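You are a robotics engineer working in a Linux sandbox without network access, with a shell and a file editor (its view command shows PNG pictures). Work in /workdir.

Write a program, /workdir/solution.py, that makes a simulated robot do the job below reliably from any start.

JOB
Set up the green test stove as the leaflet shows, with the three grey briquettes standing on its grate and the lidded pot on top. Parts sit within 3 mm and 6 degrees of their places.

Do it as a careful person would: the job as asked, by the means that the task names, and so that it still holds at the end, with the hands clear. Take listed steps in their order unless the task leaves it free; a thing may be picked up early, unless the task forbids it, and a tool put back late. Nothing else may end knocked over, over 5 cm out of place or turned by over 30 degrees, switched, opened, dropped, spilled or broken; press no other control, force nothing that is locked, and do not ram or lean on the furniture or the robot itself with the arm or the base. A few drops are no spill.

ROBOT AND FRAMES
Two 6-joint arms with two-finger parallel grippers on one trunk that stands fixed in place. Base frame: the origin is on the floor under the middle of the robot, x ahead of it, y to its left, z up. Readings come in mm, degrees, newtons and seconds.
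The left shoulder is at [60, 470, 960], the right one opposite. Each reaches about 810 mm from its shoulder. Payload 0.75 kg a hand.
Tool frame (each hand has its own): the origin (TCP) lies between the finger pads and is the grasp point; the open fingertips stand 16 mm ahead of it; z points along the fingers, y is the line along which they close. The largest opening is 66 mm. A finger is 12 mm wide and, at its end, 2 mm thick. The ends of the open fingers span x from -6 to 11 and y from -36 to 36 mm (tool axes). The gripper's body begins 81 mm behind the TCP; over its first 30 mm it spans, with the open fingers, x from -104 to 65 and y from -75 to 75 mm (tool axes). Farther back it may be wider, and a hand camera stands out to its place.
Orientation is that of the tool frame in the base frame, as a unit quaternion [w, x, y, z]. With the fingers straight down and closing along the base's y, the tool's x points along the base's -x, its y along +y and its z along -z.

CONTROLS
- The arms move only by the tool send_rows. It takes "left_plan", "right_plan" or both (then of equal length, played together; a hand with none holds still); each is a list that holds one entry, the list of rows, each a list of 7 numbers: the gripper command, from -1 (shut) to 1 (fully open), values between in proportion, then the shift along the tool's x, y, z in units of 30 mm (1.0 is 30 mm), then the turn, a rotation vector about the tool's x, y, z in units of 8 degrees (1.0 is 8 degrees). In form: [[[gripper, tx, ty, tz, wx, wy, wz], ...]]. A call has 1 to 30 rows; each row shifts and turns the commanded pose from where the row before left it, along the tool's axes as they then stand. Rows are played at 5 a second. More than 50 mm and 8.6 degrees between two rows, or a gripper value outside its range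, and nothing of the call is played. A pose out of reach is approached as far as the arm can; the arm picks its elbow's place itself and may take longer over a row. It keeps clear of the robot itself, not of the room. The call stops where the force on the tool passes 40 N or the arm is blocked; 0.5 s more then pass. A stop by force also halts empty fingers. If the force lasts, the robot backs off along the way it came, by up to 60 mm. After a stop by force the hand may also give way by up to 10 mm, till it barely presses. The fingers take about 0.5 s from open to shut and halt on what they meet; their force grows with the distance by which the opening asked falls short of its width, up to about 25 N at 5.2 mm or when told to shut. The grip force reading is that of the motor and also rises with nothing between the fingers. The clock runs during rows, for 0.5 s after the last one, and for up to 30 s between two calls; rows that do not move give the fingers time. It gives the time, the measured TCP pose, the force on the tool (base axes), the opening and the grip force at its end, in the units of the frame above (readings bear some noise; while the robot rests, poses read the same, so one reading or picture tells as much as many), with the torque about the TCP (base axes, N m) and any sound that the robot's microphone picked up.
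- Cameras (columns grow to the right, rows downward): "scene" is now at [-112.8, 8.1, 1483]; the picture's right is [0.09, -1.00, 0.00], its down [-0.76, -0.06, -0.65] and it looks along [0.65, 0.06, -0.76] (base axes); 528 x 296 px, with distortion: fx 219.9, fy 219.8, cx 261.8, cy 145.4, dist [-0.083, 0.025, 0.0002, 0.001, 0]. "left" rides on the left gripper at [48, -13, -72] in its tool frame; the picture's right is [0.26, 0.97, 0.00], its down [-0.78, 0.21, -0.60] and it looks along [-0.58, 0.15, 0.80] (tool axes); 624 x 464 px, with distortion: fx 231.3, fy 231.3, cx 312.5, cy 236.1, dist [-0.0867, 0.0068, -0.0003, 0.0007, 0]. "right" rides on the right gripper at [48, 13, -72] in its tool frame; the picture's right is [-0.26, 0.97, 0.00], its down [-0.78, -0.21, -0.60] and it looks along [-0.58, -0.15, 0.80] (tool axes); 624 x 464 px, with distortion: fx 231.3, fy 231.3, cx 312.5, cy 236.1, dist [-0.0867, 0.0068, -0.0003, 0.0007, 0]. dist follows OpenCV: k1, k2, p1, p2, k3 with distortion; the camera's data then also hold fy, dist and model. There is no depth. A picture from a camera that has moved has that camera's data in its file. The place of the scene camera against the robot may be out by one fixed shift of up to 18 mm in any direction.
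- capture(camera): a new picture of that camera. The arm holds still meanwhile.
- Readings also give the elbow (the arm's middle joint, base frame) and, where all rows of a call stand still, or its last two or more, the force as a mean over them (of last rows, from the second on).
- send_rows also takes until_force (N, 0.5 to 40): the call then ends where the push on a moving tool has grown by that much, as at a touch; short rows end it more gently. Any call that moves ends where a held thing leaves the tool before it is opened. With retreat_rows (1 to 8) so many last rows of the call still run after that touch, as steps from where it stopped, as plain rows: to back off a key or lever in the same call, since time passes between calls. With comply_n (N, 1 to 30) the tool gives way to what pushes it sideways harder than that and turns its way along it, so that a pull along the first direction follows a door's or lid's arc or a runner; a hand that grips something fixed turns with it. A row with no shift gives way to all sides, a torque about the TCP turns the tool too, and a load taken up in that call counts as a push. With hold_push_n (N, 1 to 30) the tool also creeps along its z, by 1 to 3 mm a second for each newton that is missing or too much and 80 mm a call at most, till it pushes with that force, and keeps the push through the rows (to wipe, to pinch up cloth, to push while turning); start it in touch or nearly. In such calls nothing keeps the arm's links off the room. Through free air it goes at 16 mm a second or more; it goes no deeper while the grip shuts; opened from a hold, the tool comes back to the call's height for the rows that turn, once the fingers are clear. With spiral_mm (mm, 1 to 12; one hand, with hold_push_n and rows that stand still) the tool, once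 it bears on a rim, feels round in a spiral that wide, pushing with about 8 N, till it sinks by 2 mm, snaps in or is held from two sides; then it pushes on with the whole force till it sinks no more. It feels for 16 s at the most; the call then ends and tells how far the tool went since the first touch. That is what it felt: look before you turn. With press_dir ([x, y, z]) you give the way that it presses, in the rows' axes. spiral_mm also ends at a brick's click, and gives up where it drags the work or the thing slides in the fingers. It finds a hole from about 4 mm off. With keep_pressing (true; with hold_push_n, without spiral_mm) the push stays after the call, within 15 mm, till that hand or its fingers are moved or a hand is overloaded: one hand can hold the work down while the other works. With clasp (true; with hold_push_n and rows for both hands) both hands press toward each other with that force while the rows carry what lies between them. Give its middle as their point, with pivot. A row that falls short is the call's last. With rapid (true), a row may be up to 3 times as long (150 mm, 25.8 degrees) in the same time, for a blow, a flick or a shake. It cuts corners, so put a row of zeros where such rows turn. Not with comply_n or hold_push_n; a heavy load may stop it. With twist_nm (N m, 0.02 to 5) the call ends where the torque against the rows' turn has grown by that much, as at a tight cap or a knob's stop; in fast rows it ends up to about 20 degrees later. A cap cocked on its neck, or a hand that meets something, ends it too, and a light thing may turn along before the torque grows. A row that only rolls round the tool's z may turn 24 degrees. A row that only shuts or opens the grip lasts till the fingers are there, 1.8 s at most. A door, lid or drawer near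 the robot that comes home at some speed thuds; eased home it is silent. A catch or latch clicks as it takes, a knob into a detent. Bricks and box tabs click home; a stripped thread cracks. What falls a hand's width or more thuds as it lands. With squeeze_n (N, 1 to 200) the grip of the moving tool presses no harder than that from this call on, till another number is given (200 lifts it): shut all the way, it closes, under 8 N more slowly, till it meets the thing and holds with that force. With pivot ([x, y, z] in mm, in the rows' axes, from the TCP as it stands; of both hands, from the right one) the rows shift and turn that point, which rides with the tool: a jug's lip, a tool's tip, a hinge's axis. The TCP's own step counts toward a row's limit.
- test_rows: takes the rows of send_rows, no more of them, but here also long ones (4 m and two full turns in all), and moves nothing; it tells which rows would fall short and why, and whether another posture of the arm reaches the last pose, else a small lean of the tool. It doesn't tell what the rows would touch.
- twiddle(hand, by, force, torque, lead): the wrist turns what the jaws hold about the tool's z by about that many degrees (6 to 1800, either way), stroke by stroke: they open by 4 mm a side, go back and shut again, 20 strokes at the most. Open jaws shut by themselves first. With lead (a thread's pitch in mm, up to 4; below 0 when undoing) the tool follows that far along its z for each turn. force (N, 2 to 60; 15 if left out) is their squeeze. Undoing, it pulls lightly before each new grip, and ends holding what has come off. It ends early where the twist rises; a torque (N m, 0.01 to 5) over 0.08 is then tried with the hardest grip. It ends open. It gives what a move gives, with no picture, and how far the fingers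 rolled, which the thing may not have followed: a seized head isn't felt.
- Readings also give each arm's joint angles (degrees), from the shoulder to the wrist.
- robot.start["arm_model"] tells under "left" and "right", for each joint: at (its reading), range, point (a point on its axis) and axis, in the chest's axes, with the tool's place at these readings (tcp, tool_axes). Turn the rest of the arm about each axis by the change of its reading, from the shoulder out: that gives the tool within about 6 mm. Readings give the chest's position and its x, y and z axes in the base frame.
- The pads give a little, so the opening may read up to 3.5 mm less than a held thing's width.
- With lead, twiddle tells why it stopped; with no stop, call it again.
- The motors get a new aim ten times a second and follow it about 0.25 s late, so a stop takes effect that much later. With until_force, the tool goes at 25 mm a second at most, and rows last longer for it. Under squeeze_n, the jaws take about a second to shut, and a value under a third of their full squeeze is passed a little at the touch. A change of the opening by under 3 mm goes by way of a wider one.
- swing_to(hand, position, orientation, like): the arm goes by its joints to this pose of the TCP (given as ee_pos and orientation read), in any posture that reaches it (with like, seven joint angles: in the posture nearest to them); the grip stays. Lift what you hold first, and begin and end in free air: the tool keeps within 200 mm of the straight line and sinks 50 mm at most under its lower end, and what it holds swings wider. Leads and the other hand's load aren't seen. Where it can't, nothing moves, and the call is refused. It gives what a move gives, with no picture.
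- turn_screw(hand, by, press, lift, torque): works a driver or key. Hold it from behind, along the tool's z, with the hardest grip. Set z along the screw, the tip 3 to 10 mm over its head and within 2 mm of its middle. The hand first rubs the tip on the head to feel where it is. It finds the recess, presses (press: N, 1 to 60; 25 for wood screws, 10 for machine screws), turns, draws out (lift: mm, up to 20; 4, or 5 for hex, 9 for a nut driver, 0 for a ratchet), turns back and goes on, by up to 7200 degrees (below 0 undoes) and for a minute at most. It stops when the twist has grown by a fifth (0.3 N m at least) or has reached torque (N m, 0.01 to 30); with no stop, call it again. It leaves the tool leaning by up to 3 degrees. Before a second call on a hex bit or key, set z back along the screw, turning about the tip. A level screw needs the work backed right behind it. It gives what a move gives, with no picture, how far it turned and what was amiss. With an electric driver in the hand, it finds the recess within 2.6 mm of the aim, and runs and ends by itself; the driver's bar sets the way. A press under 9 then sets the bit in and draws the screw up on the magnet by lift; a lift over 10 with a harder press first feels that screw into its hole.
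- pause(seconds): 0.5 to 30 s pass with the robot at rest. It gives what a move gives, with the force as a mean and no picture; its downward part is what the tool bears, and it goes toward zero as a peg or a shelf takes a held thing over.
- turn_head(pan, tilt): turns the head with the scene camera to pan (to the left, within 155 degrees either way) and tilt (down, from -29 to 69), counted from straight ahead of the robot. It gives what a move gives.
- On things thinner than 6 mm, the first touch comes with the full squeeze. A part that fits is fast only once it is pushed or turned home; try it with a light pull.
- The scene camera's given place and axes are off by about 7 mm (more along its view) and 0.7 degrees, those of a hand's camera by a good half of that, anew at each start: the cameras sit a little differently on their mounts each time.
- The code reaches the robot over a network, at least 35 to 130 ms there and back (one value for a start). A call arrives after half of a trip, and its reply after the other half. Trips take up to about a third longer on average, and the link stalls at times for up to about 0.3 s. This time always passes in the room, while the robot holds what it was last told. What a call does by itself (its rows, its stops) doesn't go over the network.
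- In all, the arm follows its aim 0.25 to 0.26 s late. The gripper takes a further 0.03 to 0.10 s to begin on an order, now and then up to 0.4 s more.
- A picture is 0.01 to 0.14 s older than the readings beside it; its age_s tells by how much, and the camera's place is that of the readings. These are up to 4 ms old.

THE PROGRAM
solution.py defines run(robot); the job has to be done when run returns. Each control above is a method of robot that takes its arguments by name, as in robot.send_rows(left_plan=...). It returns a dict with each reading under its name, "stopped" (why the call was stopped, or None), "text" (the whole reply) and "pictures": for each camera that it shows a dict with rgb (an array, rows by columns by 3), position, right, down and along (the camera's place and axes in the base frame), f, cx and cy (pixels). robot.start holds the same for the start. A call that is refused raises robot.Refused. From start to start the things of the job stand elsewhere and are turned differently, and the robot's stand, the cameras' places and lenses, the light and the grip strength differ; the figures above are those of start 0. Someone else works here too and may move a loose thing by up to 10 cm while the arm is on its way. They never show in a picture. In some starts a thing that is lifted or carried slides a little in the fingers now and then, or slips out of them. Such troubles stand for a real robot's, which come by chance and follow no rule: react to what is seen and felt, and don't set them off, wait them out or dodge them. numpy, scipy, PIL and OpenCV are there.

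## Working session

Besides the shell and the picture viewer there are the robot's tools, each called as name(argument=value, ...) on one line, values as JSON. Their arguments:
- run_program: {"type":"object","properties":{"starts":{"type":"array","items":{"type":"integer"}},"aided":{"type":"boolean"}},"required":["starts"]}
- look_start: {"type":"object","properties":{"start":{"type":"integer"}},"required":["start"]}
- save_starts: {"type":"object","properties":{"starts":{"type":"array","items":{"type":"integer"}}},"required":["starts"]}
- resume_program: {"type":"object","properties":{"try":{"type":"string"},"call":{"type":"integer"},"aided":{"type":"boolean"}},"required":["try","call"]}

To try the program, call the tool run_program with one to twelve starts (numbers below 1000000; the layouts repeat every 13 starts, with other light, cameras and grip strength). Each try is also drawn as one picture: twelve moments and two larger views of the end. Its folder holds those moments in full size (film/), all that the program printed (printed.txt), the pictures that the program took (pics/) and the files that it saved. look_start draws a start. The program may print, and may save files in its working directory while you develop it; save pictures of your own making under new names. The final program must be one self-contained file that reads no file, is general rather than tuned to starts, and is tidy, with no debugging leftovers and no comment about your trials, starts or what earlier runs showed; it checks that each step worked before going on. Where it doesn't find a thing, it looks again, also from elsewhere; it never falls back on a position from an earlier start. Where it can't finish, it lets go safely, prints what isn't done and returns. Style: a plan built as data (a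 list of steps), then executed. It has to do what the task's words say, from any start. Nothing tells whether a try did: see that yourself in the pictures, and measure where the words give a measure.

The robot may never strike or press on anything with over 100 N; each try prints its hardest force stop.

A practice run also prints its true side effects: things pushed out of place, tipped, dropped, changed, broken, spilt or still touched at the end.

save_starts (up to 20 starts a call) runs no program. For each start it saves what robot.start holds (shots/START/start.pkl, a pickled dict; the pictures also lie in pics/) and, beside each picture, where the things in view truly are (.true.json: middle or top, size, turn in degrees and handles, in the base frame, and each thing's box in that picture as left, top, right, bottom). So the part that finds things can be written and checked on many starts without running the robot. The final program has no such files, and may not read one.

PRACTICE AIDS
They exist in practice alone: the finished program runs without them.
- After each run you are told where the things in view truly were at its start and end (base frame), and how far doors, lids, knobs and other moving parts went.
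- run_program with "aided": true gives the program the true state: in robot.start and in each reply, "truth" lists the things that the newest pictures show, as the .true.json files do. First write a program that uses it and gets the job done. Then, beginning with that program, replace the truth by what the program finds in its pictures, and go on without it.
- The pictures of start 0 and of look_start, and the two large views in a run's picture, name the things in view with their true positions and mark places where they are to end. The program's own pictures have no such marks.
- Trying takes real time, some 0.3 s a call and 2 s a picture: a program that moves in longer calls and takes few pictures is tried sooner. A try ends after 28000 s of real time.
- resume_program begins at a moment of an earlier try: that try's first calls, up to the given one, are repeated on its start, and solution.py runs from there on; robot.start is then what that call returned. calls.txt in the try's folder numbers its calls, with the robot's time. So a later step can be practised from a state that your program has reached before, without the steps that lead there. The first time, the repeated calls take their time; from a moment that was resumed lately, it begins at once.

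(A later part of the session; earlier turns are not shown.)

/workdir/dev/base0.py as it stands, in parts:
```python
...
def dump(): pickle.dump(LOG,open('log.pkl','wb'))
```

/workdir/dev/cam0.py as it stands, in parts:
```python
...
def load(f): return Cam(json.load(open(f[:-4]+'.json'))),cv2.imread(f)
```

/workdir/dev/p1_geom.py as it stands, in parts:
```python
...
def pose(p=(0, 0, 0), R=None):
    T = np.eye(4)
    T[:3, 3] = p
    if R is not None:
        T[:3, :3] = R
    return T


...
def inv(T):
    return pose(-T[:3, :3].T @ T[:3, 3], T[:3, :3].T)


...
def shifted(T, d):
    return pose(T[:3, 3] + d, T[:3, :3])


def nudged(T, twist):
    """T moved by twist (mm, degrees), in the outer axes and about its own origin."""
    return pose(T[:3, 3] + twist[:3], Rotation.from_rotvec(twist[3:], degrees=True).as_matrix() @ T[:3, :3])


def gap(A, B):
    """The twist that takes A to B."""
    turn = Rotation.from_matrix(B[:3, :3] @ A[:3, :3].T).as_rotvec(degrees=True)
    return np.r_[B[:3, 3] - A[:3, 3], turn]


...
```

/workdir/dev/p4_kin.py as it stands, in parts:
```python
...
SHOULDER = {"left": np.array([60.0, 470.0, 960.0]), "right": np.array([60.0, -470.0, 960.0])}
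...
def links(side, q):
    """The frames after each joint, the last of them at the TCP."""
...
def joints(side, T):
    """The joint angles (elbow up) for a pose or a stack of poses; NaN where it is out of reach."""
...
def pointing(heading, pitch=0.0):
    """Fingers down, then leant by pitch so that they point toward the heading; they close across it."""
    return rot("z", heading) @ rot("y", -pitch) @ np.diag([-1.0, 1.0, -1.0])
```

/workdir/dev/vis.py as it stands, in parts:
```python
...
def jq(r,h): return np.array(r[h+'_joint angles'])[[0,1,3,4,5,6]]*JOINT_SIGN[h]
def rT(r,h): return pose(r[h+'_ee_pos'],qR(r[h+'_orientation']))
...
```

```bash
cd /workdir; cat > dev/k3.py <<'E'
exec(open('dev/vis.py').read())
from scipy.optimize import least_squares
OUT={}
for f in sorted(glob.glob('dev/kin_007*.pkl')): OUT.update(pickle.load(open(f,'rb')))
def fit(h,res,model,x0,prior):
    def r(x):
        o=[]
        for d in res:
            e=gap(model(h,d,x),d['C']); o.append(e/[1,1,1,.3,.3,.3])
        return np.r_[np.ravel(o),x/prior]
    s=least_squares(r,x0,loss='soft_l1')
    E=np.array([gap(model(h,d,s.x),d['C']) for d in res]); return s.x,E
def m0(h,d,x): return nudged(d['Tr'],x[:6])@d['M']
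def m1(h,d,x): return links(h,d['q']+x[:6])[-1]@d['M']
def m2(h,d,x): return links(h,d['q']+x[:6])[-1]@nudged(d['M'],x[6:12])
def m3(h,d,x):
    B=nudged(pose(SHOULDER[h]),x[6:12])@pose(-SHOULDER[h]); return B@links(h,d['q']+x[:6])[-1]@d['M']
def m4(h,d,x):
    B=nudged(pose(SHOULDER[h]),x[6:12])@pose(-SHOULDER[h]); return B@links(h,d['q']+x[:6])[-1]@nudged(d['M'],x[12:18])
for (run,h),res in OUT.items():
    res=[d for d in res if d['match']>0.6 and d['spread'][5]<0.3]
    print(run,h,len(res))
    for n,m,p in (('const',m0,[20]*6),('joint',m1,[10]*6),('j+mount',m2,[10]*6+[3,3,3,2,2,2]),('j+base',m3,[10]*6+[20,20,20,5,5,5]),('all',m4,[10]*6+[20,20,20,5,5,5]+[3,3,3,2,2,2])):
        x,E=fit(h,res,m,np.zeros(len(p)),np.array(p,float)); print('  %-8s'%n,(1.48*np.median(np.abs(E),0)).round(2),x.round(1))
E
python3 dev/k3.py
```

```text
007_start0 left 28
  const    [0.6  1.15 1.12 0.15 0.19 0.66] [-0.1  2.5  1.4 -1.7  1.5  1.4]
  joint    [0.53 0.56 0.75 0.19 0.21 0.07] [ 1.  -0.5  0.6 -2.4 -0.2  0.3]
  j+mount  [0.42 0.44 0.48 0.1  0.14 0.09] [ 1.  -0.5  0.7 -2.4 -0.2  0.2 -0.5  0.2 -0.2  0.2 -0.  -0. ]
  j+base   [0.61 0.41 0.22 0.14 0.12 0.07] [ 0.5 -0.3  0.3 -2.3 -0.3 -0.2  1.2  3.1  1.  -0.   0.1  0.1]
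  all      [0.31 0.32 0.22 0.1  0.07 0.06] [ 0.4 -0.2  0.3 -2.4 -0.2 -0.4  2.1  4.  -0.5 -0.1 -0.1  0.1 -0.7 -0.3 -0.8  0.1  0.   0.1]
007_start0 right 25
  const    [3.67 3.06 3.02 0.41 0.38 1.1 ] [-1.7  7.3 -2.  -3.6 -5.1  7.8]
  joint    [1.4  0.84 0.63 0.17 0.24 0.17] [ 1.8  1.1 -1.5 -4.7  0.5 -5.2]
  j+mount  [1.11 0.38 0.56 0.1  0.13 0.06] [ 1.7  1.1 -1.4 -4.8  0.2 -5.  -1.5 -0.  -1.1 -0.3  0.1 -0.3]
  j+base   [0.46 0.4  0.36 0.1  0.1  0.09] [ 1.1 -0.2 -0.  -5.   0.1 -5.6 -0.2  6.8 -1.2  0.   0.5  0.3]
  all      [0.44 0.36 0.31 0.06 0.09 0.07] [ 1.1 -0.7  0.  -5.   0.1 -5.4 -0.4  6.5 -0.2 -0.5  0.7  0.3 -0.5  0.   0.6 -0.1 -0.2 -0.3]
007_start1 left 27
  const    [1.79 2.25 1.61 0.18 0.42 0.58] [-5.1 -5.7  5.3 -3.1 -0.6  0.9]
  joint    [1.46 2.95 1.09 0.22 0.34 0.12] [-0.3 -1.6  2.  -1.9 -3.  -0.4]
  j+mount  [0.93 1.75 1.28 0.08 0.15 0.13] [-0.1 -1.7  2.  -1.9 -3.  -0.8  0.5 -2.2  0.7 -0.1  0.1  0.6]
  j+base   [1.15 1.73 0.72 0.1  0.21 0.1 ] [  0.8  -0.3   0.2  -1.6  -2.6   0.7 -12.6  -2.4   1.9  -0.3   0.3   0.2]
  all      [0.22 0.27 0.33 0.08 0.07 0.07] [ 0.3 -0.2 -0.2 -1.7 -2.4 -0.3 -8.5  2.5 -1.4 -0.1  0.2  0.1  0.7 -1.9 -2.4 -0.1  0.1  0.5]
007_start1 right 21
  const    [0.33 1.9  0.84 0.59 0.88 0.67] [-3.1  4.6  2.1  0.3 -2.7  4. ]
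  joint    [0.58 1.   0.56 0.31 0.27 0.17] [ 0.7 -0.7  1.2 -0.7 -2.  -3.7]
  j+mount  [0.33 0.56 0.56 0.21 0.16 0.1 ] [ 0.5 -0.3  0.7 -0.4 -1.8 -3.5 -0.4  1.3 -2.3  0.5 -0.1 -0.6]
  j+base   [0.25 0.42 0.35 0.14 0.08 0.08] [ -0.6   0.7  -0.6   0.4  -1.4  -5.3 -12.8   3.3   2.3  -0.2  -0.6  -0.1]
  all      [0.2  0.28 0.32 0.1  0.08 0.08] [-0.4  0.5 -0.5  0.3 -1.5 -4.7 -9.7  1.9  1.6 -0.3 -0.5 -0.1 -0.3  0.4 -1.   0.2 -0.  -0.4]
007_start3 left 28
  const    [0.98 0.81 0.99 0.4  0.35 0.27] [-0.8 -0.7  1.2 -0.8  0.3  2.2]
  joint    [0.86 0.69 0.77 0.17 0.32 0.11] [ 0.1 -0.3  0.3 -0.5 -0.4 -2.1]
  j+mount  [0.31 0.31 0.34 0.07 0.13 0.04] [ 0.1 -0.5  0.6 -0.6 -0.7 -2.3 -1.4 -0.4 -0.3 -0.3  0.1  0.2]
  j+base   [0.54 0.73 0.49 0.08 0.23 0.09] [ 0.3  0.1  0.1 -0.6 -0.6 -1.7 -3.  -0.7  1.9 -0.  -0.1  0.1]
  all      [0.35 0.39 0.24 0.07 0.1  0.04] [ 0.2  0.3  0.2 -0.6 -0.6 -2.1 -1.8  0.7 -0.4 -0.4 -0.3  0.  -1.3 -0.4 -1.  -0.3  0.1  0.2]
007_start3 right 17
  const    [2.47 1.45 2.22 0.41 0.26 0.95] [ 4.2  4.1 -2.2 -3.5 -4.2  4.6]
  joint    [2.22 3.99 1.01 0.64 0.43 0.25] [ 1.3  1.3 -1.6 -5.   1.  -2.5]
  j+mount  [1.19 1.28 0.98 0.22 0.28 0.12] [ 1.3  1.8 -1.6 -5.2  0.5 -2.3 -2.5 -0.8 -4.8 -0.3  0.3 -0. ]
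  j+base   [1.08 1.14 0.63 0.05 0.15 0.11] [ 1.1 -0.3  0.3 -5.2  0.4 -2.2  4.1  6.2  2.7 -0.6  0.5  0.3]
  all      [0.59 0.73 0.67 0.12 0.12 0.08] [ 1.2 -0.6  0.3 -5.3  0.5 -2.1  3.8  5.1  2.4 -1.   0.6  0.3 -1.7 -0.6 -0.1 -0.1 -0.1 -0.1]
```

```bash
cd /workdir
cat > dev/k4.py <<'E'
exec(open('dev/vis.py').read())
def feats(h,q):
    F=links(h,q); dn=np.array([0,0,-1.])
    axes=[F[0][:3,2],F[1][:3,1],F[2][:3,1],F[3][:3,2],F[4][:3,1],F[5][:3,2]]
    vec=[F[1][:3,2],F[1][:3,0],F[2][:3,2],F[5][:3,2],F[5][:3,0]]
    return np.array([[a@np.cross(v,dn) for v in vec] for a in axes])
rows={}
for run in('007_start0','007_start1','007_start3'):
  LOG,st,sc=pickle.load(open(f'runs/{run}/log.pkl','rb'))
  for h in('left','right'):
    D_=[d for d in LOG if d['h']==h]
    for a,b in zip(D_,D_[1:]):
        q0=joints(h,rT(a['state'],h)); q=joints(h,rT(b['first'],h)); q2=joints(h,rT(b['state'],h)); qc=joints(h,b['cmd'])
        rows.setdefault((run,h),[]).append((q-qc,q-q0,q2-q,feats(h,q),b['first']['t']-a['state']['t']))
use=[[],[0,1,2,3,4],[2,3,4],[3,4],[3,4],[4]]
for j in range(6):
    print('joint',j+1)
    for k,R in list(rows.items())+[('all',sum(rows.values(),[]))]:
        R=[r for r in R if abs(r[1][j])>0.6]
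        y=np.array([r[0][j] for r in R]); s=np.array([np.sign(r[1][j]) for r in R]); X=np.array([r[3][j][use[j]] for r in R]).reshape(len(R),-1)
        A=np.c_[X,-s]; c=np.linalg.lstsq(A,y,rcond=None)[0]; g=np.abs(X@c[:-1])
        A2=np.c_[X,-s,-s*g]; c2=np.linalg.lstsq(A2,y,rcond=None)[0]
        print('  ',k,len(R),c,'%.3f'%(y-A@c).std(),'|',c2[-2:],'%.3f'%(y-A2@c2).std(),'creep %.3f'%np.mean([r[2][j]*np.sign(r[1][j]) for r in R]))
print([round(r[4],1) for r in rows['007_start0','left']])
E
python3 dev/k4.py
```

```text
joint 1
   ('007_start0', 'left') 23 [0.2] 0.067 | [0.2 0. ] 0.067 creep 0.029
   ('007_start0', 'right') 23 [0.18] 0.058 | [0.18 0.  ] 0.058 creep 0.031
   ('007_start1', 'left') 22 [0.21] 0.065 | [0.21 0.  ] 0.065 creep 0.042
   ('007_start1', 'right') 23 [0.16] 0.065 | [0.16 0.  ] 0.065 creep 0.019
   ('007_start3', 'left') 24 [0.16] 0.072 | [0.16 0.  ] 0.072 creep 0.038
   ('007_start3', 'right') 24 [0.17] 0.105 | [0.17 0.  ] 0.105 creep 0.038
   all 139 [0.18] 0.077 | [0.18 0.  ] 0.077 creep 0.033
joint 2
   ('007_start0', 'left') 22 [ 0.09 -2.1   3.15  1.45 -0.09  1.2 ] 0.187 | [0.41 0.57] 0.162 creep 0.054
   ('007_start0', 'right') 17 [ 1.99 -0.87  0.72  0.54 -0.21  1.35] 0.118 | [1.31 0.03] 0.117 creep 0.124
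   ('007_start1', 'left') 22 [ 1.16  1.85 -0.78 -0.73  0.12  1.2 ] 0.136 | [0.45 0.57] 0.116 creep 0.101
   ('007_start1', 'right') 16 [-0.97 -2.1   3.53  1.45  0.04  1.51] 0.103 | [0.72 0.49] 0.098 creep 0.121
   ('007_start3', 'left') 20 [ 1.3   1.37 -0.33 -0.43  0.23  1.23] 0.158 | [0.68 0.43] 0.131 creep 0.098
   ('007_start3', 'right') 20 [ 0.44  1.04  0.93 -0.15  0.6   1.29] 0.174 | [0.68 0.41] 0.165 creep 0.164
   all 117 [1.15 0.2  0.65 0.18 0.   1.29] 0.200 | [0.43 0.59] 0.166 creep 0.109
joint 3
   ('007_start0', 'left') 25 [ 0.31  0.02 -0.04  0.59] 0.316 | [0.02 1.88] 0.314 creep 0.123
   ('007_start0', 'right') 25 [0.26 0.5  0.12 0.5 ] 0.310 | [0.43 0.2 ] 0.310 creep 0.223
   ('007_start1', 'left') 25 [ 0.51 -0.08  0.07  0.66] 0.224 | [0.45 0.49] 0.221 creep 0.207
   ('007_start1', 'right') 25 [ 0.24  0.43 -0.05  0.63] 0.285 | [ 1.35 -1.76] 0.267 creep 0.195
   ('007_start3', 'left') 22 [ 0.32  0.07 -0.08  0.57] 0.194 | [-0.99  4.59] 0.165 creep 0.172
   ('007_start3', 'right') 24 [ 0.27 -0.1  -0.33  0.76] 0.315 | [0.29 1.06] 0.303 creep 0.311
   all 146 [0.37 0.18 0.   0.62] 0.300 | [0.61 0.02] 0.300 creep 0.205
joint 4
   ('007_start0', 'left') 26 [ 0.51 -0.02  0.23] 0.208 | [0.22 0.35] 0.207 creep 0.064
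   ('007_start0', 'right') 27 [-4.19 -1.45  1.15] 5.668 | [1.01 1.14] 5.668 creep 0.036
   ('007_start1', 'left') 26 [ 0.66 -0.03  0.27] 0.274 | [0.26 0.11] 0.274 creep 0.110
   ('007_start1', 'right') 27 [-4.14 -1.64  1.17] 4.986 | [ 1.19 -0.16] 4.986 creep -0.343
   ('007_start3', 'left') 25 [ 0.74 -0.06  0.19] 0.191 | [0.13 0.9 ] 0.180 creep 0.093
   ('007_start3', 'right') 26 [0.7  0.11 0.31] 6.925 | [0.07 4.84] 6.921 creep 0.535
   all 157 [-0.28 -0.16  0.49] 4.254 | [ 0.6  -1.97] 4.253 creep 0.079
joint 5
   ('007_start0', 'left') 24 [0.15 0.01 0.42] 0.295 | [ 0.42 -0.15] 0.295 creep 0.058
   ('007_start0', 'right') 24 [ 0.27 -0.05  0.29] 0.299 | [0.23 0.5 ] 0.298 creep 0.189
   ('007_start1', 'left') 24 [0.23 0.04 0.44] 0.215 | [ 0.54 -2.9 ] 0.204 creep 0.172
   ('007_start1', 'right') 25 [ 0.18 -0.06  0.35] 0.247 | [0.17 1.88] 0.237 creep 0.090
   ('007_start3', 'left') 27 [0.28 0.01 0.33] 0.212 | [ 0.43 -1.62] 0.205 creep 0.123
   ('007_start3', 'right') 23 [1.42 0.37 0.4 ] 0.275 | [ 0.63 -1.17] 0.173 creep 0.190
   all 147 [0.42 0.03 0.36] 0.273 | [ 0.44 -0.83] 0.268 creep 0.136
joint 6
   ('007_start0', 'left') 25 [0.07 0.2 ] 0.294 | [0.19 0.54] 0.294 creep 0.003
   ('007_start0', 'right') 26 [8.48 1.02] 5.605 | [0.99 0.05] 5.604 creep 0.005
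   ('007_start1', 'left') 24 [0.18 0.25] 0.264 | [ 0.31 -3.95] 0.260 creep 0.076
   ('007_start1', 'right') 26 [7.09 0.64] 5.017 | [0.27 0.77] 5.009 creep -0.596
   ('007_start3', 'left') 27 [0.06 0.13] 0.226 | [ 0.03 23.9 ] 0.226 creep 0.050
   ('007_start3', 'right') 27 [-0.4   0.32] 6.762 | [0.14 6.29] 6.757 creep 0.409
   all 155 [2.37 0.4 ] 4.226 | [0.38 0.07] 4.226 creep -0.007
[1.7, 1.7, 1.4, 1.4, 1.2, 1.2, 1.8, 1.2, 1.2, 1.3, 1.9, 1.0, 1.6, 1.5, 1.3, 1.8, 1.5, 1.0, 1.2, 2.5, 0.8, 0.8, 0.9, 1.0, 1.1, 1.0, 0.9]
```

```bash
cd /workdir; cat > dev/e5.py <<'E'
import pickle
def quat(R):
    x,y,z,w=Rotation.from_matrix(R).as_quat(); return [float(w),float(x),float(y),float(z)]
def qR(q): return Rotation.from_quat([q[1],q[2],q[3],q[0]]).as_matrix()
def run(robot):
    h='left'; LOG=[]; st={}
    def rd(r): return joints(h,pose(r[h+'_ee_pos'],qR(r[h+'_orientation'])))
    def sw(T,tag):
        r=robot.swing_to(hand=h,position=T[:3,3].tolist(),orientation=quat(T[:3,:3])); st['T']=T; LOG.append((tag,joints(h,T),rd(r),dict(r)))
    def go(qs,tag,**kw):
        rows=[]
        for q in qs:
            T=links(h,q)[-1]; D=inv(st['T'])@T; st['T']=T
            rows.append([1.0,*(D[:3,3]/30).tolist(),*(Rotation.from_matrix(D[:3,:3]).as_rotvec(degrees=True)/8).tolist()])
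        r=robot.send_rows(left_plan=[rows],**kw); LOG.append((tag,qs[-1],rd(r),dict(r))); return r
    T0=pose((450,60,940),pointing(-40,20)); sw(T0,'sw'); q=joints(h,T0)
    for s in (-1,1,-1):
        for i in range(16):
            q=q+s*np.array([.1,.3,.2,.15,.15,.15]); go([q],'tri')
        for t in (0.5,2,8):
            r=robot.pause(seconds=t); LOG.append(('pause',q,rd(r),dict(r)))
    sw(links(h,q)[-1],'resync')
    for n in (1,3,8):
        for s in (1,1,-1,-1):
            qs=np.linspace(q,q+s*np.array([2,4,3,3,3,3]),n+1)[1:]; q=qs[-1]; go(qs,'ramp%d'%n)
            r=robot.pause(seconds=1); LOG.append(('pause',q,rd(r),dict(r)))
    pickle.dump(LOG,open('log.pkl','wb'))
E
cat dev/p1_geom.py dev/p4_kin.py dev/e5.py > solution.py
```

```text
(no output)
```

run_program(starts=[1], aided=true)

```text
start 1: the program crashed; ended at 77 s after 60 calls; force stops 0; side effects: none; picture: runs/008_start1/film.png
truly, at the start (base frame, mm): silver ash pan middle [348.0, -209.0, 764.0], turned -10.0 degrees; black grate middle [461.0, 280.0, 774.0], turned -93.0 degrees; grey test briquette middle [468.0, -232.0, 783.0], turned -107.0 degrees; grey test briquette middle [322.0, -74.0, 783.0], turned 137.0 degrees; grey test briquette middle [480.0, -294.0, 783.0], turned -17.0 degrees; clay fire ring middle [476.0, -92.0, 787.0], turned -89.0 degrees; black pot rest middle [346.0, 279.0, 770.0], turned -142.0 degrees; black pot rest middle [286.0, 275.0, 770.0], turned -52.0 degrees; black pot rest middle [300.0, 163.0, 770.0], turned 26.0 degrees; silver test pot middle [622.0, 289.0, 780.0], turned 5.0 degrees; silver pot lid middle [627.0, -99.0, 768.0], turned -97.0 degrees; green stove body middle [450.0, 100.0, 785.0], turned -45.0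 degrees; pink serving spoon middle [647.0, 37.0, 757.0], turned 166.0 degrees
truly, at the end (base frame, mm): silver ash pan middle [348.0, -209.0, 764.0], turned -10.0 degrees; black grate middle [461.0, 280.0, 774.0], turned -93.0 degrees; grey test briquette middle [468.0, -232.0, 783.0], turned -107.0 degrees; grey test briquette middle [322.0, -74.0, 783.0], turned 137.0 degrees; grey test briquette middle [480.0, -294.0, 783.0], turned -17.0 degrees; clay fire ring middle [476.0, -92.0, 787.0], turned -89.0 degrees; black pot rest middle [346.0, 279.0, 770.0], turned -142.0 degrees; black pot rest middle [286.0, 275.0, 770.0], turned -52.0 degrees; black pot rest middle [300.0, 163.0, 770.0], turned 26.0 degrees; silver test pot middle [622.0, 289.0, 780.0], turned 5.0 degrees; silver pot lid middle [627.0, -99.0, 768.0], turned -97.0 degrees; green stove body middle [450.0, 100.0, 785.0], turned -45.0 degrees; pink serving spoon middle [647.0, 37.0, 757.0], turned 166.0 degrees
Traceback (most recent call last):
  File "solution.py", line 234, in run
    qs=np.linspace(q,q+s*np.array([2,4,3,3,3,3]),n+1)[1:]; q=qs[-1]; go(qs,'ramp%d'%n)
                                                                     ~~^^^^^^^^^^^^^^^
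  File "solution.py", line 224, in go
    r=robot.send_rows(left_plan=[rows],**kw); LOG.append((tag,qs[-1],rd(r),dict(r))); return r
Refused: row 1 steps farther than a row can; nothing moved
```

```bash
cd /workdir; python3 - <<'E'
s=open('dev/e5.py').read()
s=s.replace("for n in (1,3,8):","for n in (2,4,8):")
s=s.replace("    pickle.dump(LOG,open('log.pkl','wb'))\n","""    pickle.dump(LOG,open('log.pkl','wb'))
    T=pose((290,40,900),pointing(-60,0)); sw(T,'sw'); T=shifted(T,(0,0,-100)); sw(T,'sw')
    def line(d,n): return [joints(h,shifted(st['T'],np.array(d,float)*(i+1)/n)) for i in range(n)]
    for i in range(8): go(line((0,0,-5),1),'down')
    go(line((0,0,40),4),'up')
    r=go(line((0,0,-60),12),'until',until_force=8); print(r['text'][:900])
    for i in range(2): go(line((0,0,0),1),'zero')
    for i in range(4): go(line((0,0,10),1),'up')
    sw(T,'sw')
    r=go(line((0,0,-80),8),'hard'); print(r['text'][:900])
    for i in range(2): go(line((0,0,0),1),'zero')
    for i in range(4): go(line((0,0,10),1),'up')
    pickle.dump(LOG,open('log.pkl','wb'))
""")
open('dev/e5.py','w').write(s)
E
cat dev/p1_geom.py dev/p4_kin.py dev/e5.py > solution.py
```

```text
(no output)
```

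run_program(starts=[1], aided=true)

```text
start 1: the program ran to its end; ended at 140 s after 109 calls; force stops 1, the hardest at 58 N; side effects: none; picture: runs/009_start1/film.png
truly, at the start (base frame, mm): silver ash pan middle [348.0, -209.0, 764.0], turned -10.0 degrees; black grate middle [461.0, 280.0, 774.0], turned -93.0 degrees; grey test briquette middle [468.0, -232.0, 783.0], turned -107.0 degrees; grey test briquette middle [322.0, -74.0, 783.0], turned 137.0 degrees; grey test briquette middle [480.0, -294.0, 783.0], turned -17.0 degrees; clay fire ring middle [476.0, -92.0, 787.0], turned -89.0 degrees; black pot rest middle [346.0, 279.0, 770.0], turned -142.0 degrees; black pot rest middle [286.0, 275.0, 770.0], turned -52.0 degrees; black pot rest middle [300.0, 163.0, 770.0], turned 26.0 degrees; silver test pot middle [622.0, 289.0, 780.0], turned 5.0 degrees; silver pot lid middle [627.0, -99.0, 768.0], turned -97.0 degrees; green stove body middle [450.0, 100.0, 785.0], turned -45.0 degrees; pink serving spoon middle [647.0, 37.0, 757.0], turned 166.0 degrees
truly, at the end (base frame, mm): silver ash pan middle [348.0, -209.0, 764.0], turned -10.0 degrees; black grate middle [461.0, 280.0, 774.0], turned -93.0 degrees; grey test briquette middle [468.0, -232.0, 783.0], turned -107.0 degrees; grey test briquette middle [322.0, -74.0, 783.0], turned 137.0 degrees; grey test briquette middle [480.0, -294.0, 783.0], turned -17.0 degrees; clay fire ring middle [476.0, -92.0, 787.0], turned -89.0 degrees; black pot rest middle [346.0, 279.0, 770.0], turned -142.0 degrees; black pot rest middle [286.0, 275.0, 770.0], turned -52.0 degrees; black pot rest middle [300.0, 163.0, 770.0], turned 26.0 degrees; silver test pot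 middle [622.0, 289.0, 780.0], turned 5.0 degrees; silver pot lid middle [627.0, -99.0, 768.0], turned -97.0 degrees; green stove body middle [450.0, 100.0, 785.0], turned -45.0 degrees; pink serving spoon middle [647.0, 37.0, 757.0], turned 166.0 degrees
t: 127.0
left_ee_pos: [287.4, 45.4, 766.2]
left_orientation: [-0.012, 0.5, 0.866, 0.008]
left_force: [-4.4, 5.1, -1.7]
left_ft_torque: [-0.27, -0.23, -0.02]
left_opening: 66.0
left_grip_force: 0.1
left_joint angles: [61.8, 42.1, 0.0, 84.1, 0.0, 55.5, 1.9]
left_elbow: [175.8, 253.9, 1143.0]
right_ee_pos: [320.9, -149.9, 1028.9]
right_orientation: [-0.002, -0.001, 1.0, -0.004]
right_force: [0.8, 0.5, -0.1]
right_ft_torque: [0.01, 0.02, 0.0]
right_opening: 66.0
right_grip_force: 0.0
right_joint angles: [50.9, 10.9, 0.0, 81.9, -0.1, 87.7, 50.8]
right_elbow: [133.0, -381.0, 1243.0]
left joints allow a turn about the tool's z of: [170.0, -170.0]
chest position: [-0.0, 0.2, 960.0]
chest axes: [[1.0, 0.0, 0.0], [0.0, 1.0, 0.0], [0.0, 0.0, 1.0]]
head pan, tilt: [14.5, 59.4]
stopped in row 7 (left hand): the force on the tool changed by as much as was asked; the commanded pose now lies on the row'
t: 134.8
left_ee_pos: [290.9, 40.5, 765.4]
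left_orientation: [0.002, 0.478, 0.878, 0.0]
left_force: [3.5, -7.8, 2.3]
left_ft_torque: [0.17, -0.02, 0.26]
left_opening: 65.8
left_grip_force: 0.0
left_joint angles: [61.8, 42.1, 0.0, 84.2, -0.1, 53.5, 4.7]
left_elbow: [176.2, 254.0, 1143.0]
right_ee_pos: [320.9, -149.9, 1028.9]
right_orientation: [-0.002, -0.001, 1.0, -0.004]
right_force: [1.0, 0.2, -0.3]
right_ft_torque: [0.02, 0.01, 0.05]
right_opening: 66.0
right_grip_force: 0.1
right_joint angles: [50.9, 10.9, 0.0, 81.9, -0.1, 87.7, 50.8]
right_elbow: [133.0, -381.0, 1243.0]
left joints allow a turn about the tool's z of: [180.0, -170.0]
chest position: [-0.1, 0.2, 960.0]
chest axes: [[1.0, 0.0, 0.0001], [0.0, 1.0, 0.0], [-0.0001, 0.0, 1.0]]
head pan, tilt: [14.5, 59.4]
stops so far: 1, the hardest at 58 N
stopped in row 8 (left hand): the force on the tool passed its limit at 58 N (the
```

```bash
cd /workdir; cat > dev/k5.py <<'E'
exec(open('dev/vis.py').read())
L=pickle.load(open(sorted(glob.glob('runs/*/log.pkl'))[-1],'rb'))
q0=L[0][2]
for i,(tag,qc,q,r) in enumerate(L):
    if tag in('down','up','until','zero','hard') or i>80:
        print(tag,'cmd',links('left',qc)[-1][:3,3].round(1),'read',np.array(r['left_ee_pos']),'F',r['left_force'],(q-qc).round(2)[:3],r['stopped'])
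    elif tag!='tri' or i<36: print('%-6s'%tag,(q-qc).round(2),(q-q0).round(2))
    q0=q
E
python3 dev/k5.py
```

```text
sw     [-0.25  0.33  0.49 -0.12  0.42 -0.25] [0. 0. 0. 0. 0. 0.]
tri    [-0.07  0.68  0.65 -0.08  0.4   0.12] [ 0.08  0.05 -0.04 -0.1  -0.17  0.22]
tri    [-0.01  1.02  0.61  0.17  0.38  0.12] [-0.04  0.04 -0.24  0.1  -0.17 -0.15]
tri    [ 0.03  1.25  0.66  0.34  0.19 -0.28] [-0.06 -0.07 -0.15  0.02 -0.34 -0.55]
tri    [ 0.04  1.6   0.31  0.29  0.49 -0.13] [-0.09  0.05 -0.55 -0.2   0.15 -0.  ]
tri    [ 0.08  1.89  0.25  0.37  0.58 -0.08] [-0.06 -0.01 -0.26 -0.07 -0.06 -0.1 ]
tri    [0.17 2.2  0.47 0.07 0.07 0.  ] [-0.01  0.01  0.02 -0.45 -0.65 -0.07]
tri    [ 0.14  2.43  0.64  0.24  0.16 -0.1 ] [-0.13 -0.07 -0.02  0.03 -0.06 -0.25]
tri    [0.18 2.72 0.85 0.32 0.01 0.01] [-0.06 -0.01  0.01 -0.08 -0.3  -0.04]
tri    [0.18 2.77 0.69 0.18 0.33 0.11] [-0.1  -0.26 -0.36 -0.29  0.17 -0.05]
tri    [0.2  2.81 0.75 0.05 0.19 0.22] [-0.07 -0.26 -0.14 -0.28 -0.29 -0.04]
tri    [0.2  2.76 0.72 0.03 0.3  0.37] [-0.1  -0.35 -0.23 -0.17 -0.05  0.  ]
tri    [ 0.27  2.65  0.71 -0.18  0.49  0.52] [-0.03 -0.41 -0.21 -0.36  0.04 -0.  ]
tri    [ 0.19  2.63  0.75 -0.15  0.32  0.35] [-0.19 -0.32 -0.15 -0.12 -0.32 -0.32]
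tri    [ 0.28  2.53  0.8  -0.3   0.33  0.53] [-0.01 -0.4  -0.16 -0.3  -0.14  0.03]
tri    [0.13 2.45 0.78 0.06 0.18 0.43] [-0.25 -0.38 -0.21  0.22 -0.3  -0.25]
tri    [-0.09  2.69  0.68  0.39  0.22 -0.4 ] [-0.32 -0.06 -0.3   0.18 -0.11 -0.98]
pause  [-0.09  2.62  0.72  0.33  0.08 -0.33] [ 0.01 -0.07  0.03 -0.06 -0.14  0.07]
pause  [-0.14  2.47  0.72  0.49  0.04 -0.44] [-0.05 -0.15  0.    0.16 -0.04 -0.11]
pause  [-0.15  2.31  0.4   0.36  0.2  -0.25] [-0.01 -0.17 -0.32 -0.13  0.16  0.19]
tri    [-0.2   1.97  0.2   0.21  0.07 -0.47] [ 0.05 -0.04  0.    0.01  0.02 -0.07]
tri    [-0.28  1.64  0.23  0.07 -0.12 -0.49] [ 0.02 -0.03  0.23  0.01 -0.04  0.13]
tri    [-0.3   1.33  0.24  0.22 -0.03 -0.69] [ 0.09 -0.01  0.21  0.29  0.24 -0.05]
tri    [-0.31  1.    0.14  0.05  0.24 -0.31] [ 0.08 -0.03  0.1  -0.02  0.42  0.54]
tri    [-0.21  0.68 -0.05 -0.12  0.16 -0.14] [ 0.2  -0.02  0.01 -0.02  0.06  0.32]
tri    [-0.25  0.4  -0.08  0.09  0.13 -0.35] [ 0.06  0.02  0.17  0.37  0.13 -0.07]
tri    [-0.07  0.16  0.15 -0.18 -0.08 -0.12] [ 0.28  0.06  0.43 -0.12 -0.06  0.39]
tri    [-0.21  0.25  0.02  0.08  0.07 -0.27] [-0.04  0.39  0.08  0.41  0.29 -0.  ]
tri    [-0.22  0.49  0.01 -0.14  0.24 -0.39] [ 0.09  0.54  0.19 -0.07  0.32  0.03]
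tri    [-0.25  0.16  0.47 -0.07 -0.03 -0.45] [ 0.07 -0.02  0.66  0.22 -0.12  0.09]
tri    [-0.23  0.2   0.34 -0.15 -0.22 -0.03] [ 0.12  0.33  0.07  0.06 -0.04  0.57]
tri    [-0.15  0.35  0.12 -0.04 -0.13 -0.14] [ 0.18  0.45 -0.02  0.26  0.25  0.04]
tri    [-0.13  0.48  0.01 -0.21  0.15 -0.23] [ 0.13  0.43  0.09 -0.01  0.43  0.05]
tri    [-0.24  0.19  0.29 -0.03 -0.07 -0.42] [-0.01  0.01  0.48  0.33 -0.06 -0.04]
tri    [-0.15  0.24  0.34  0.01 -0.3  -0.39] [ 0.2   0.35  0.25  0.19 -0.08  0.18]
tri    [-0.23  0.39  0.04  0.11 -0.01 -0.54] [ 0.02  0.45 -0.1   0.25  0.44 -0.  ]
pause  [-0.19  0.45  0.02  0.04  0.05 -0.48] [ 0.04  0.06 -0.02 -0.08  0.06  0.07]
pause  [-0.18  0.45  0.21  0.15 -0.08 -0.51] [ 0.01  0.    0.18  0.12 -0.13 -0.04]
pause  [-0.11  0.62  0.29  0.12 -0.08 -0.45] [ 0.06  0.17  0.08 -0.03 -0.    0.07]
pause  [-0.    2.47  0.96  0.31  0.15 -0.13] [ 0.   -0.02 -0.09 -0.13  0.04  0.09]
pause  [-0.02  2.36  0.88  0.33  0.1  -0.15] [-0.02 -0.11 -0.08  0.03 -0.05 -0.03]
pause  [-0.11  2.23  0.51  0.37  0.16 -0.33] [-0.09 -0.13 -0.37  0.04  0.06 -0.18]
resync [-0.08  2.2   0.51  0.24  0.13 -0.25] [ 0.03 -0.03  0.   -0.13 -0.03  0.08]
ramp2  [-0.39  0.05  0.31 -0.04 -0.43 -0.48] [1.7  1.85 2.8  2.72 2.44 2.77]
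pause  [-0.35  0.08  0.46 -0.02 -0.45 -0.35] [ 0.03  0.03  0.15  0.02 -0.02  0.13]
ramp2  [-0.11  0.57 -0.4  -0.31 -0.09 -0.2 ] [2.24 4.49 2.14 2.71 3.37 3.15]
pause  [-0.08  0.73 -0.27 -0.3  -0.11 -0.22] [ 0.03  0.16  0.13  0.01 -0.02 -0.03]
ramp2  [-0.08  2.62  1.    0.33  0.45  0.01] [-2.01 -2.11 -1.73 -2.37 -2.44 -2.77]
pause  [-0.15  2.37  1.03  0.11 -0.11 -0.2 ] [-0.06 -0.25  0.03 -0.22 -0.56 -0.21]
ramp2  [ 0.22  1.98  1.99  0.05 -0.03  0.4 ] [-1.64 -4.39 -2.05 -3.06 -2.92 -2.4 ]
pause  [ 0.19  1.92  1.93 -0.09 -0.37  0.42] [-0.03 -0.06 -0.05 -0.14 -0.34  0.02]
ramp4  [-0.37  0.01  0.5  -0.04 -0.44 -0.21] [1.44 2.09 1.57 3.05 2.93 2.37]
pause  [-0.29  0.06  0.65  0.02 -0.48 -0.31] [ 0.07  0.06  0.14  0.06 -0.03 -0.1 ]
ramp4  [-0.08  0.39 -0.19 -0.28 -0.23  0.03] [2.21 4.33 2.17 2.7  3.25 3.34]
pause  [-0.06  0.52 -0.27 -0.15  0.02 -0.1 ] [ 0.02  0.13 -0.08  0.13  0.25 -0.13]
ramp4  [ 0.26  2.93  0.08 -0.07  0.77  0.42] [-1.68 -1.59 -2.65 -2.92 -2.26 -2.49]
pause  [ 0.2   2.84 -0.08 -0.06  0.77  0.37] [-0.05 -0.09 -0.16  0.01  0.   -0.05]
ramp4  [0.13 2.83 0.27 0.09 0.73 0.57] [-2.08 -4.01 -2.65 -2.86 -3.04 -2.8 ]
pause  [0.04 2.67 0.24 0.13 0.51 0.35] [-0.09 -0.15 -0.03  0.04 -0.23 -0.22]
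ramp8  [-0.28  0.17  0.27 -0.15 -0.31 -0.59] [1.68 1.49 3.03 2.72 2.19 2.06]
pause  [-0.23  0.31  0.2  -0.3  -0.18 -0.48] [ 0.06  0.14 -0.08 -0.15  0.13  0.11]
ramp8  [-0.3   0.29 -0.16 -0.22  0.14 -0.44] [1.93 3.98 2.65 3.08 3.31 3.03]
pause  [-0.28  0.38 -0.18 -0.22  0.33 -0.42] [ 0.02  0.09 -0.03  0.    0.19  0.03]
ramp8  [ 0.2   2.38  1.51 -0.04 -0.11  0.41] [-1.52 -1.99 -1.3  -2.82 -3.44 -2.17]
pause  [ 0.18  2.38  1.38 -0.1  -0.14  0.45] [-0.02 -0.01 -0.13 -0.06 -0.03  0.04]
ramp8 cmd [ 445.1   30.6 1012.9] read [444.7  34.1 981.5] F [0.5, 0.3, -6.9] [0.26 2.48 0.75] None
pause cmd [ 445.1   30.6 1012.9] read [445.   33.6 982.9] F [0.9, -0.6, -5.8] [0.25 2.39 0.71] None
sw cmd [290.  40. 900.] read [292.7  39.  898.5] F [0.7, -1.9, 3.8] [ 0.15  0.32 -0.24] None
sw cmd [290.  40. 800.] read [290.6  41.8 798.9] F [1.8, -3.8, 5.0] [0.07 0.06 0.13] None
down cmd [290.  40. 795.] read [290.7  41.7 792. ] F [2.6, -2.1, 4.7] [0.07 0.29 0.13] None
down cmd [290.  40. 790.] read [290.8  41.6 787.6] F [3.0, -3.7, 4.4] [0.08 0.25 0.06] None
down cmd [290.  40. 785.] read [290.4  42.  783.5] F [2.8, -4.4, 4.6] [0.06 0.07 0.22] None
down cmd [290.  40. 780.] read [290.5  42.1 777.2] F [1.5, -1.7, 5.0] [0.07 0.21 0.24] None
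down cmd [290.  40. 775.] read [289.9  43.  772.4] F [-0.3, 3.8, 4.8] [0.1  0.22 0.18] None
down cmd [290.  40. 770.] read [290.3  41.9 769.7] F [2.6, -3.1, 5.3] [ 0.04 -0.05  0.18] None
down cmd [290.  40. 765.] read [290.4  41.6 765.6] F [2.0, -2.6, 9.5] [ 0.04 -0.11  0.08] None
down cmd [290.  40. 760.] read [290.6  41.4 765.6] F [-0.1, 1.3, 15.8] [ 0.09 -0.68  0.05] None
up cmd [290.  40. 800.] read [286.1  49.3 776.1] F [1.5, -0.8, -8.5] [0.02 2.51 0.64] None
until cmd [290.  40. 740.] read [287.4  45.4 766.2] F [-4.4, 5.1, -1.7] [ 0.01 -3.16  0.2 ] stopped in row 7 (left hand): the force on the tool changed by as much as was asked; the commanded pose now lies on the row's line, as far along as the tool got
zero cmd [290.  40. 740.] read [287.4  45.4 766.3] F [0.3, -0.5, -1.9] [ 0.01 -3.18  0.2 ] None
zero cmd [290.  40. 740.] read [287.4  45.3 766.4] F [0.3, -0.4, -2.3] [ 0.   -3.17  0.17] None
up cmd [290.  40. 750.] read [285.9  48.4 766.4] F [1.7, -3.9, -8.0] [ 0.03 -1.97  0.14] None
up cmd [290.  40. 760.] read [285.4  49.3 774.2] F [-0.8, -0.2, -8.6] [ 0.04 -1.69  0.1 ] None
up cmd [290.  40. 770.] read [285.   49.8 784.7] F [-2.2, 2.3, -7.5] [ 0.01 -1.71  0.03] None
up cmd [290.  40. 780.] read [285.2  49.4 795. ] F [-0.9, 2.6, -7.8] [ 0.01 -1.62 -0.21] None
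sw cmd [290.  40. 800.] read [288.7  42.8 795.4] F [-0.2, -0.1, 3.3] [0.03 0.51 0.07] None
hard cmd [290.  40. 720.] read [290.9  40.5 765.4] F [3.5, -7.8, 2.3] [ 0.07 -5.69  0.74] stopped in row 8 (left hand): the force on the tool passed its limit at 58 N (the readings are from after the stop); the commanded pose is now the measured one
zero cmd [290.  40. 720.] read [291.   40.5 765.5] F [-3.1, 5.6, -0.3] [ 0.08 -5.69  0.73] None
zero cmd [290.  40. 720.] read [291.1  40.4 765.5] F [-1.8, 5.3, 1.0] [ 0.09 -5.67  0.68] None
up cmd [290.  40. 730.] read [289.5  43.  765.5] F [2.3, -6.1, -6.3] [ 0.02 -4.38  0.44] None
up cmd [290.  40. 740.] read [288.5  45.2 771.4] F [0.0, 1.0, -8.7] [ 0.09 -3.85  0.33] None
up cmd [290.  40. 750.] read [288.4  45.2 782. ] F [1.1, -1.9, -7.2] [ 0.08 -3.82  0.14] None
up cmd [290.  40. 760.] read [288.3  45.1 790.6] F [-1.7, 2.5, -7.9] [ 0.01 -3.43 -0.3 ] None
```

```bash
cd /workdir; cat > dev/k5.py <<'E'
exec(open('dev/vis.py').read())
L=pickle.load(open(sorted(glob.glob('runs/*/log.pkl'))[-1],'rb'))
for i,(tag,qc,q,r) in enumerate(L[:40]):
    T=rT(r,'left'); print('%-6s'%tag,'%.1f'%r['t'],(jq(r,'left')-qc).round(2),(jq(r,'left')-q).round(2),gap(links('left',qc)[-1],T).round(1))
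E
python3 dev/k5.py
```

```text
sw     1.5 [-0.19  0.35  0.5  -0.22  0.47 -0.1 ] [ 0.06  0.02  0.   -0.1   0.06  0.15] [-4.5  0.8 -6.8  0.8  1.   0. ]
tri    2.3 [-0.09  0.65  0.7  -0.07  0.42  0.15] [-0.02 -0.03  0.04  0.01  0.02  0.03] [ -3.6   2.6 -11.3   1.3   1.2  -0.1]
tri    3.1 [0.01 0.95 0.7  0.08 0.37 0.3 ] [ 0.02 -0.07  0.09 -0.1  -0.01  0.18] [ -2.5   3.4 -14.4   1.6   1.2  -0.1]
tri    3.9 [ 0.01  1.25  0.6   0.23  0.32 -0.15] [-0.02 -0.01 -0.07 -0.11  0.13  0.12] [ -1.6   3.7 -16.8   1.7   1.2   0.2]
tri    4.7 [ 0.01  1.55  0.4   0.38  0.47 -0.2 ] [-0.03 -0.06  0.09  0.09 -0.02 -0.07] [ -1.2   3.2 -18.5   1.9   1.4   0.1]
tri    5.6 [ 0.11  1.85  0.3   0.33  0.62 -0.05] [ 0.03 -0.04  0.04 -0.04  0.04  0.02] [ -0.7   3.7 -21.2   2.2   1.6   0.1]
tri    6.4 [0.21 2.15 0.5  0.08 0.17 0.1 ] [ 0.04 -0.05  0.03  0.01  0.1   0.09] [ -0.2   3.1 -25.1   2.1   1.8   0.2]
tri    7.2 [0.21 2.45 0.6  0.23 0.22 0.05] [ 0.07  0.02 -0.05 -0.02  0.06  0.15] [ -0.6   3.9 -28.7   2.5   2.    0.2]
tri    8.0 [0.21 2.75 0.8  0.28 0.17 0.1 ] [ 0.03  0.02 -0.05 -0.04  0.16  0.09] [ -0.3   4.4 -32.9   2.9   2.2   0.1]
tri    8.8 [0.21 2.75 0.8  0.13 0.32 0.25] [ 0.04 -0.02  0.1  -0.05 -0.01  0.14] [ -0.7   4.3 -32.8   3.    2.4   0.1]
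tri    9.6 [0.21 2.85 0.7  0.08 0.27 0.3 ] [ 0.01  0.04 -0.06  0.02  0.08  0.08] [ -0.5   3.9 -33.5   2.9   2.4   0. ]
tri    10.3 [ 0.21  2.75  0.8  -0.07  0.32  0.35] [ 0.01 -0.01  0.08 -0.1   0.03 -0.03] [ -0.5   3.7 -33.    2.9   2.4  -0.1]
tri    11.1 [ 0.31  2.65  0.7  -0.12  0.47  0.5 ] [ 0.04  0.   -0.01  0.06 -0.02 -0.02] [ -0.6   4.1 -32.3   2.9   2.5  -0.2]
tri    11.9 [ 0.21  2.65  0.8  -0.17  0.32  0.55] [ 0.02  0.02  0.04 -0.02  0.01  0.2 ] [ -0.7   3.1 -32.2   2.8   2.4  -0.1]
tri    12.7 [ 0.31  2.55  0.8  -0.32  0.37  0.7 ] [ 0.04  0.02 -0.   -0.02  0.04  0.17] [ -0.4   3.3 -31.6   2.7   2.5  -0.2]
tri    13.5 [0.11 2.45 0.8  0.03 0.12 0.55] [-0.02 -0.    0.01 -0.04 -0.06  0.12] [ -0.2   2.5 -30.6   2.7   2.1  -0.3]
tri    14.3 [-0.09  2.65  0.7   0.38  0.27 -0.3 ] [ 0.   -0.04  0.01 -0.02  0.05  0.09] [ -0.7   1.2 -32.5   2.8   2.2   0.2]
pause  15.3 [-0.09  2.65  0.7   0.38  0.27 -0.3 ] [-0.    0.03 -0.02  0.05  0.19  0.03] [ -0.6   0.9 -31.8   2.7   2.1   0.2]
pause  17.9 [-0.09  2.55  0.6   0.38  0.27 -0.3 ] [ 0.05  0.08 -0.12 -0.12  0.24  0.14] [ -0.6   0.8 -30.2   2.6   1.9   0.2]
pause  26.5 [-0.19  2.25  0.4   0.38  0.27 -0.3 ] [-0.04 -0.06 -0.    0.02  0.07 -0.05] [ -0.6  -0.  -26.6   2.3   1.7   0. ]
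tri    27.3 [-0.19  1.95  0.2   0.23  0.12 -0.35] [ 0.02 -0.02 -0.01  0.01  0.05  0.11] [ -0.9  -1.2 -21.6   1.7   1.5   0.2]
tri    28.1 [-0.29  1.65  0.2   0.08 -0.03 -0.5 ] [-0.    0.01 -0.03  0.    0.09 -0.01] [ -1.7  -2.2 -18.1   1.2   1.3   0.1]
tri    28.9 [-0.29  1.35  0.2   0.23  0.02 -0.65] [ 0.01  0.02 -0.05  0.01  0.05  0.04] [ -1.8  -1.5 -15.1   1.1   1.1   0.3]
tri    29.8 [-0.29  1.05  0.1   0.08  0.37 -0.3 ] [ 0.03  0.05 -0.04  0.03  0.13  0.  ] [ -2.8  -1.4 -11.5   1.    1.   -0. ]
tri    30.6 [-0.19  0.75 -0.1  -0.07  0.32 -0.05] [ 0.03  0.07 -0.06  0.05  0.17  0.09] [-1.9 -1.7 -6.8  0.5  0.7 -0.1]
tri    31.4 [-0.19  0.45 -0.1  -0.02  0.17 -0.2 ] [ 0.07  0.05 -0.02 -0.12  0.04  0.15] [-1.7 -1.5 -3.7  0.3  0.3  0.1]
tri    32.2 [-0.09  0.15  0.2  -0.07 -0.08 -0.05] [-0.01 -0.02  0.05  0.1   0.    0.06] [-1.1 -0.6 -2.5  0.   0.3  0.1]
tri    33.0 [-0.19  0.25 -0.   -0.02  0.07 -0.2 ] [ 0.02 -0.   -0.03 -0.11  0.01  0.06] [-1.5 -1.1 -2.8  0.2  0.2  0. ]
tri    33.8 [-0.19  0.45 -0.   -0.07  0.32 -0.35] [ 0.03 -0.04 -0.01  0.06  0.09  0.04] [-2.4 -1.2 -5.3  0.3  0.7  0.2]
tri    34.5 [-0.29  0.15  0.4  -0.02  0.07 -0.5 ] [-0.04 -0.02 -0.07  0.04  0.1  -0.06] [-3.2 -0.5 -4.7  0.3  0.6  0.2]
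tri    35.3 [-0.19  0.25  0.3  -0.07 -0.18 -0.05] [ 0.05  0.05 -0.04  0.08  0.05 -0.02] [-2.5 -1.4 -3.9  0.1  0.3 -0.2]
tri    36.1 [-0.19  0.35  0.1  -0.02 -0.13 -0.1 ] [-0.03 -0.   -0.02  0.02  0.    0.03] [-1.3 -1.1 -4.1  0.2  0.3 -0. ]
tri    36.9 [-0.19  0.45 -0.   -0.17  0.22 -0.15] [-0.06 -0.03 -0.01  0.04  0.08  0.08] [-1.8 -0.8 -5.   0.3  0.6  0.1]
tri    37.7 [-0.19  0.25  0.2  -0.02  0.07 -0.3 ] [ 0.05  0.06 -0.09  0.    0.14  0.12] [-2.5 -0.9 -3.6  0.2  0.4  0.2]
tri    38.5 [-0.19  0.25  0.2   0.03 -0.08 -0.35] [-0.04  0.01 -0.15  0.01  0.22  0.04] [-1.4 -0.6 -4.2  0.1  0.3  0.2]
tri    39.3 [-0.19  0.35 -0.    0.08  0.07 -0.4 ] [ 0.04 -0.04 -0.05 -0.03  0.08  0.14] [-1.6 -1.1 -4.1  0.2  0.3  0.3]
pause  40.3 [-0.19  0.45  0.1   0.08  0.07 -0.4 ] [0.   0.   0.07 0.04 0.02 0.08] [-1.6 -0.9 -4.6  0.3  0.4  0.3]
pause  42.9 [-0.19  0.45  0.2   0.08  0.07 -0.4 ] [-0.01  0.   -0.01 -0.07  0.15  0.11] [-1.5 -0.3 -5.6  0.4  0.4  0.3]
pause  51.5 [-0.09  0.55  0.3   0.18 -0.03 -0.4 ] [ 0.03 -0.07  0.    0.05  0.05  0.04] [-1.4  0.4 -7.8  0.6  0.6  0.3]
tri    52.3 [ 0.01  0.85  0.5   0.13  0.12 -0.15] [ 0.03 -0.09  0.03  0.03 -0.01  0.12] [ -1.8   2.1 -12.4   1.1   1.    0.2]
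```

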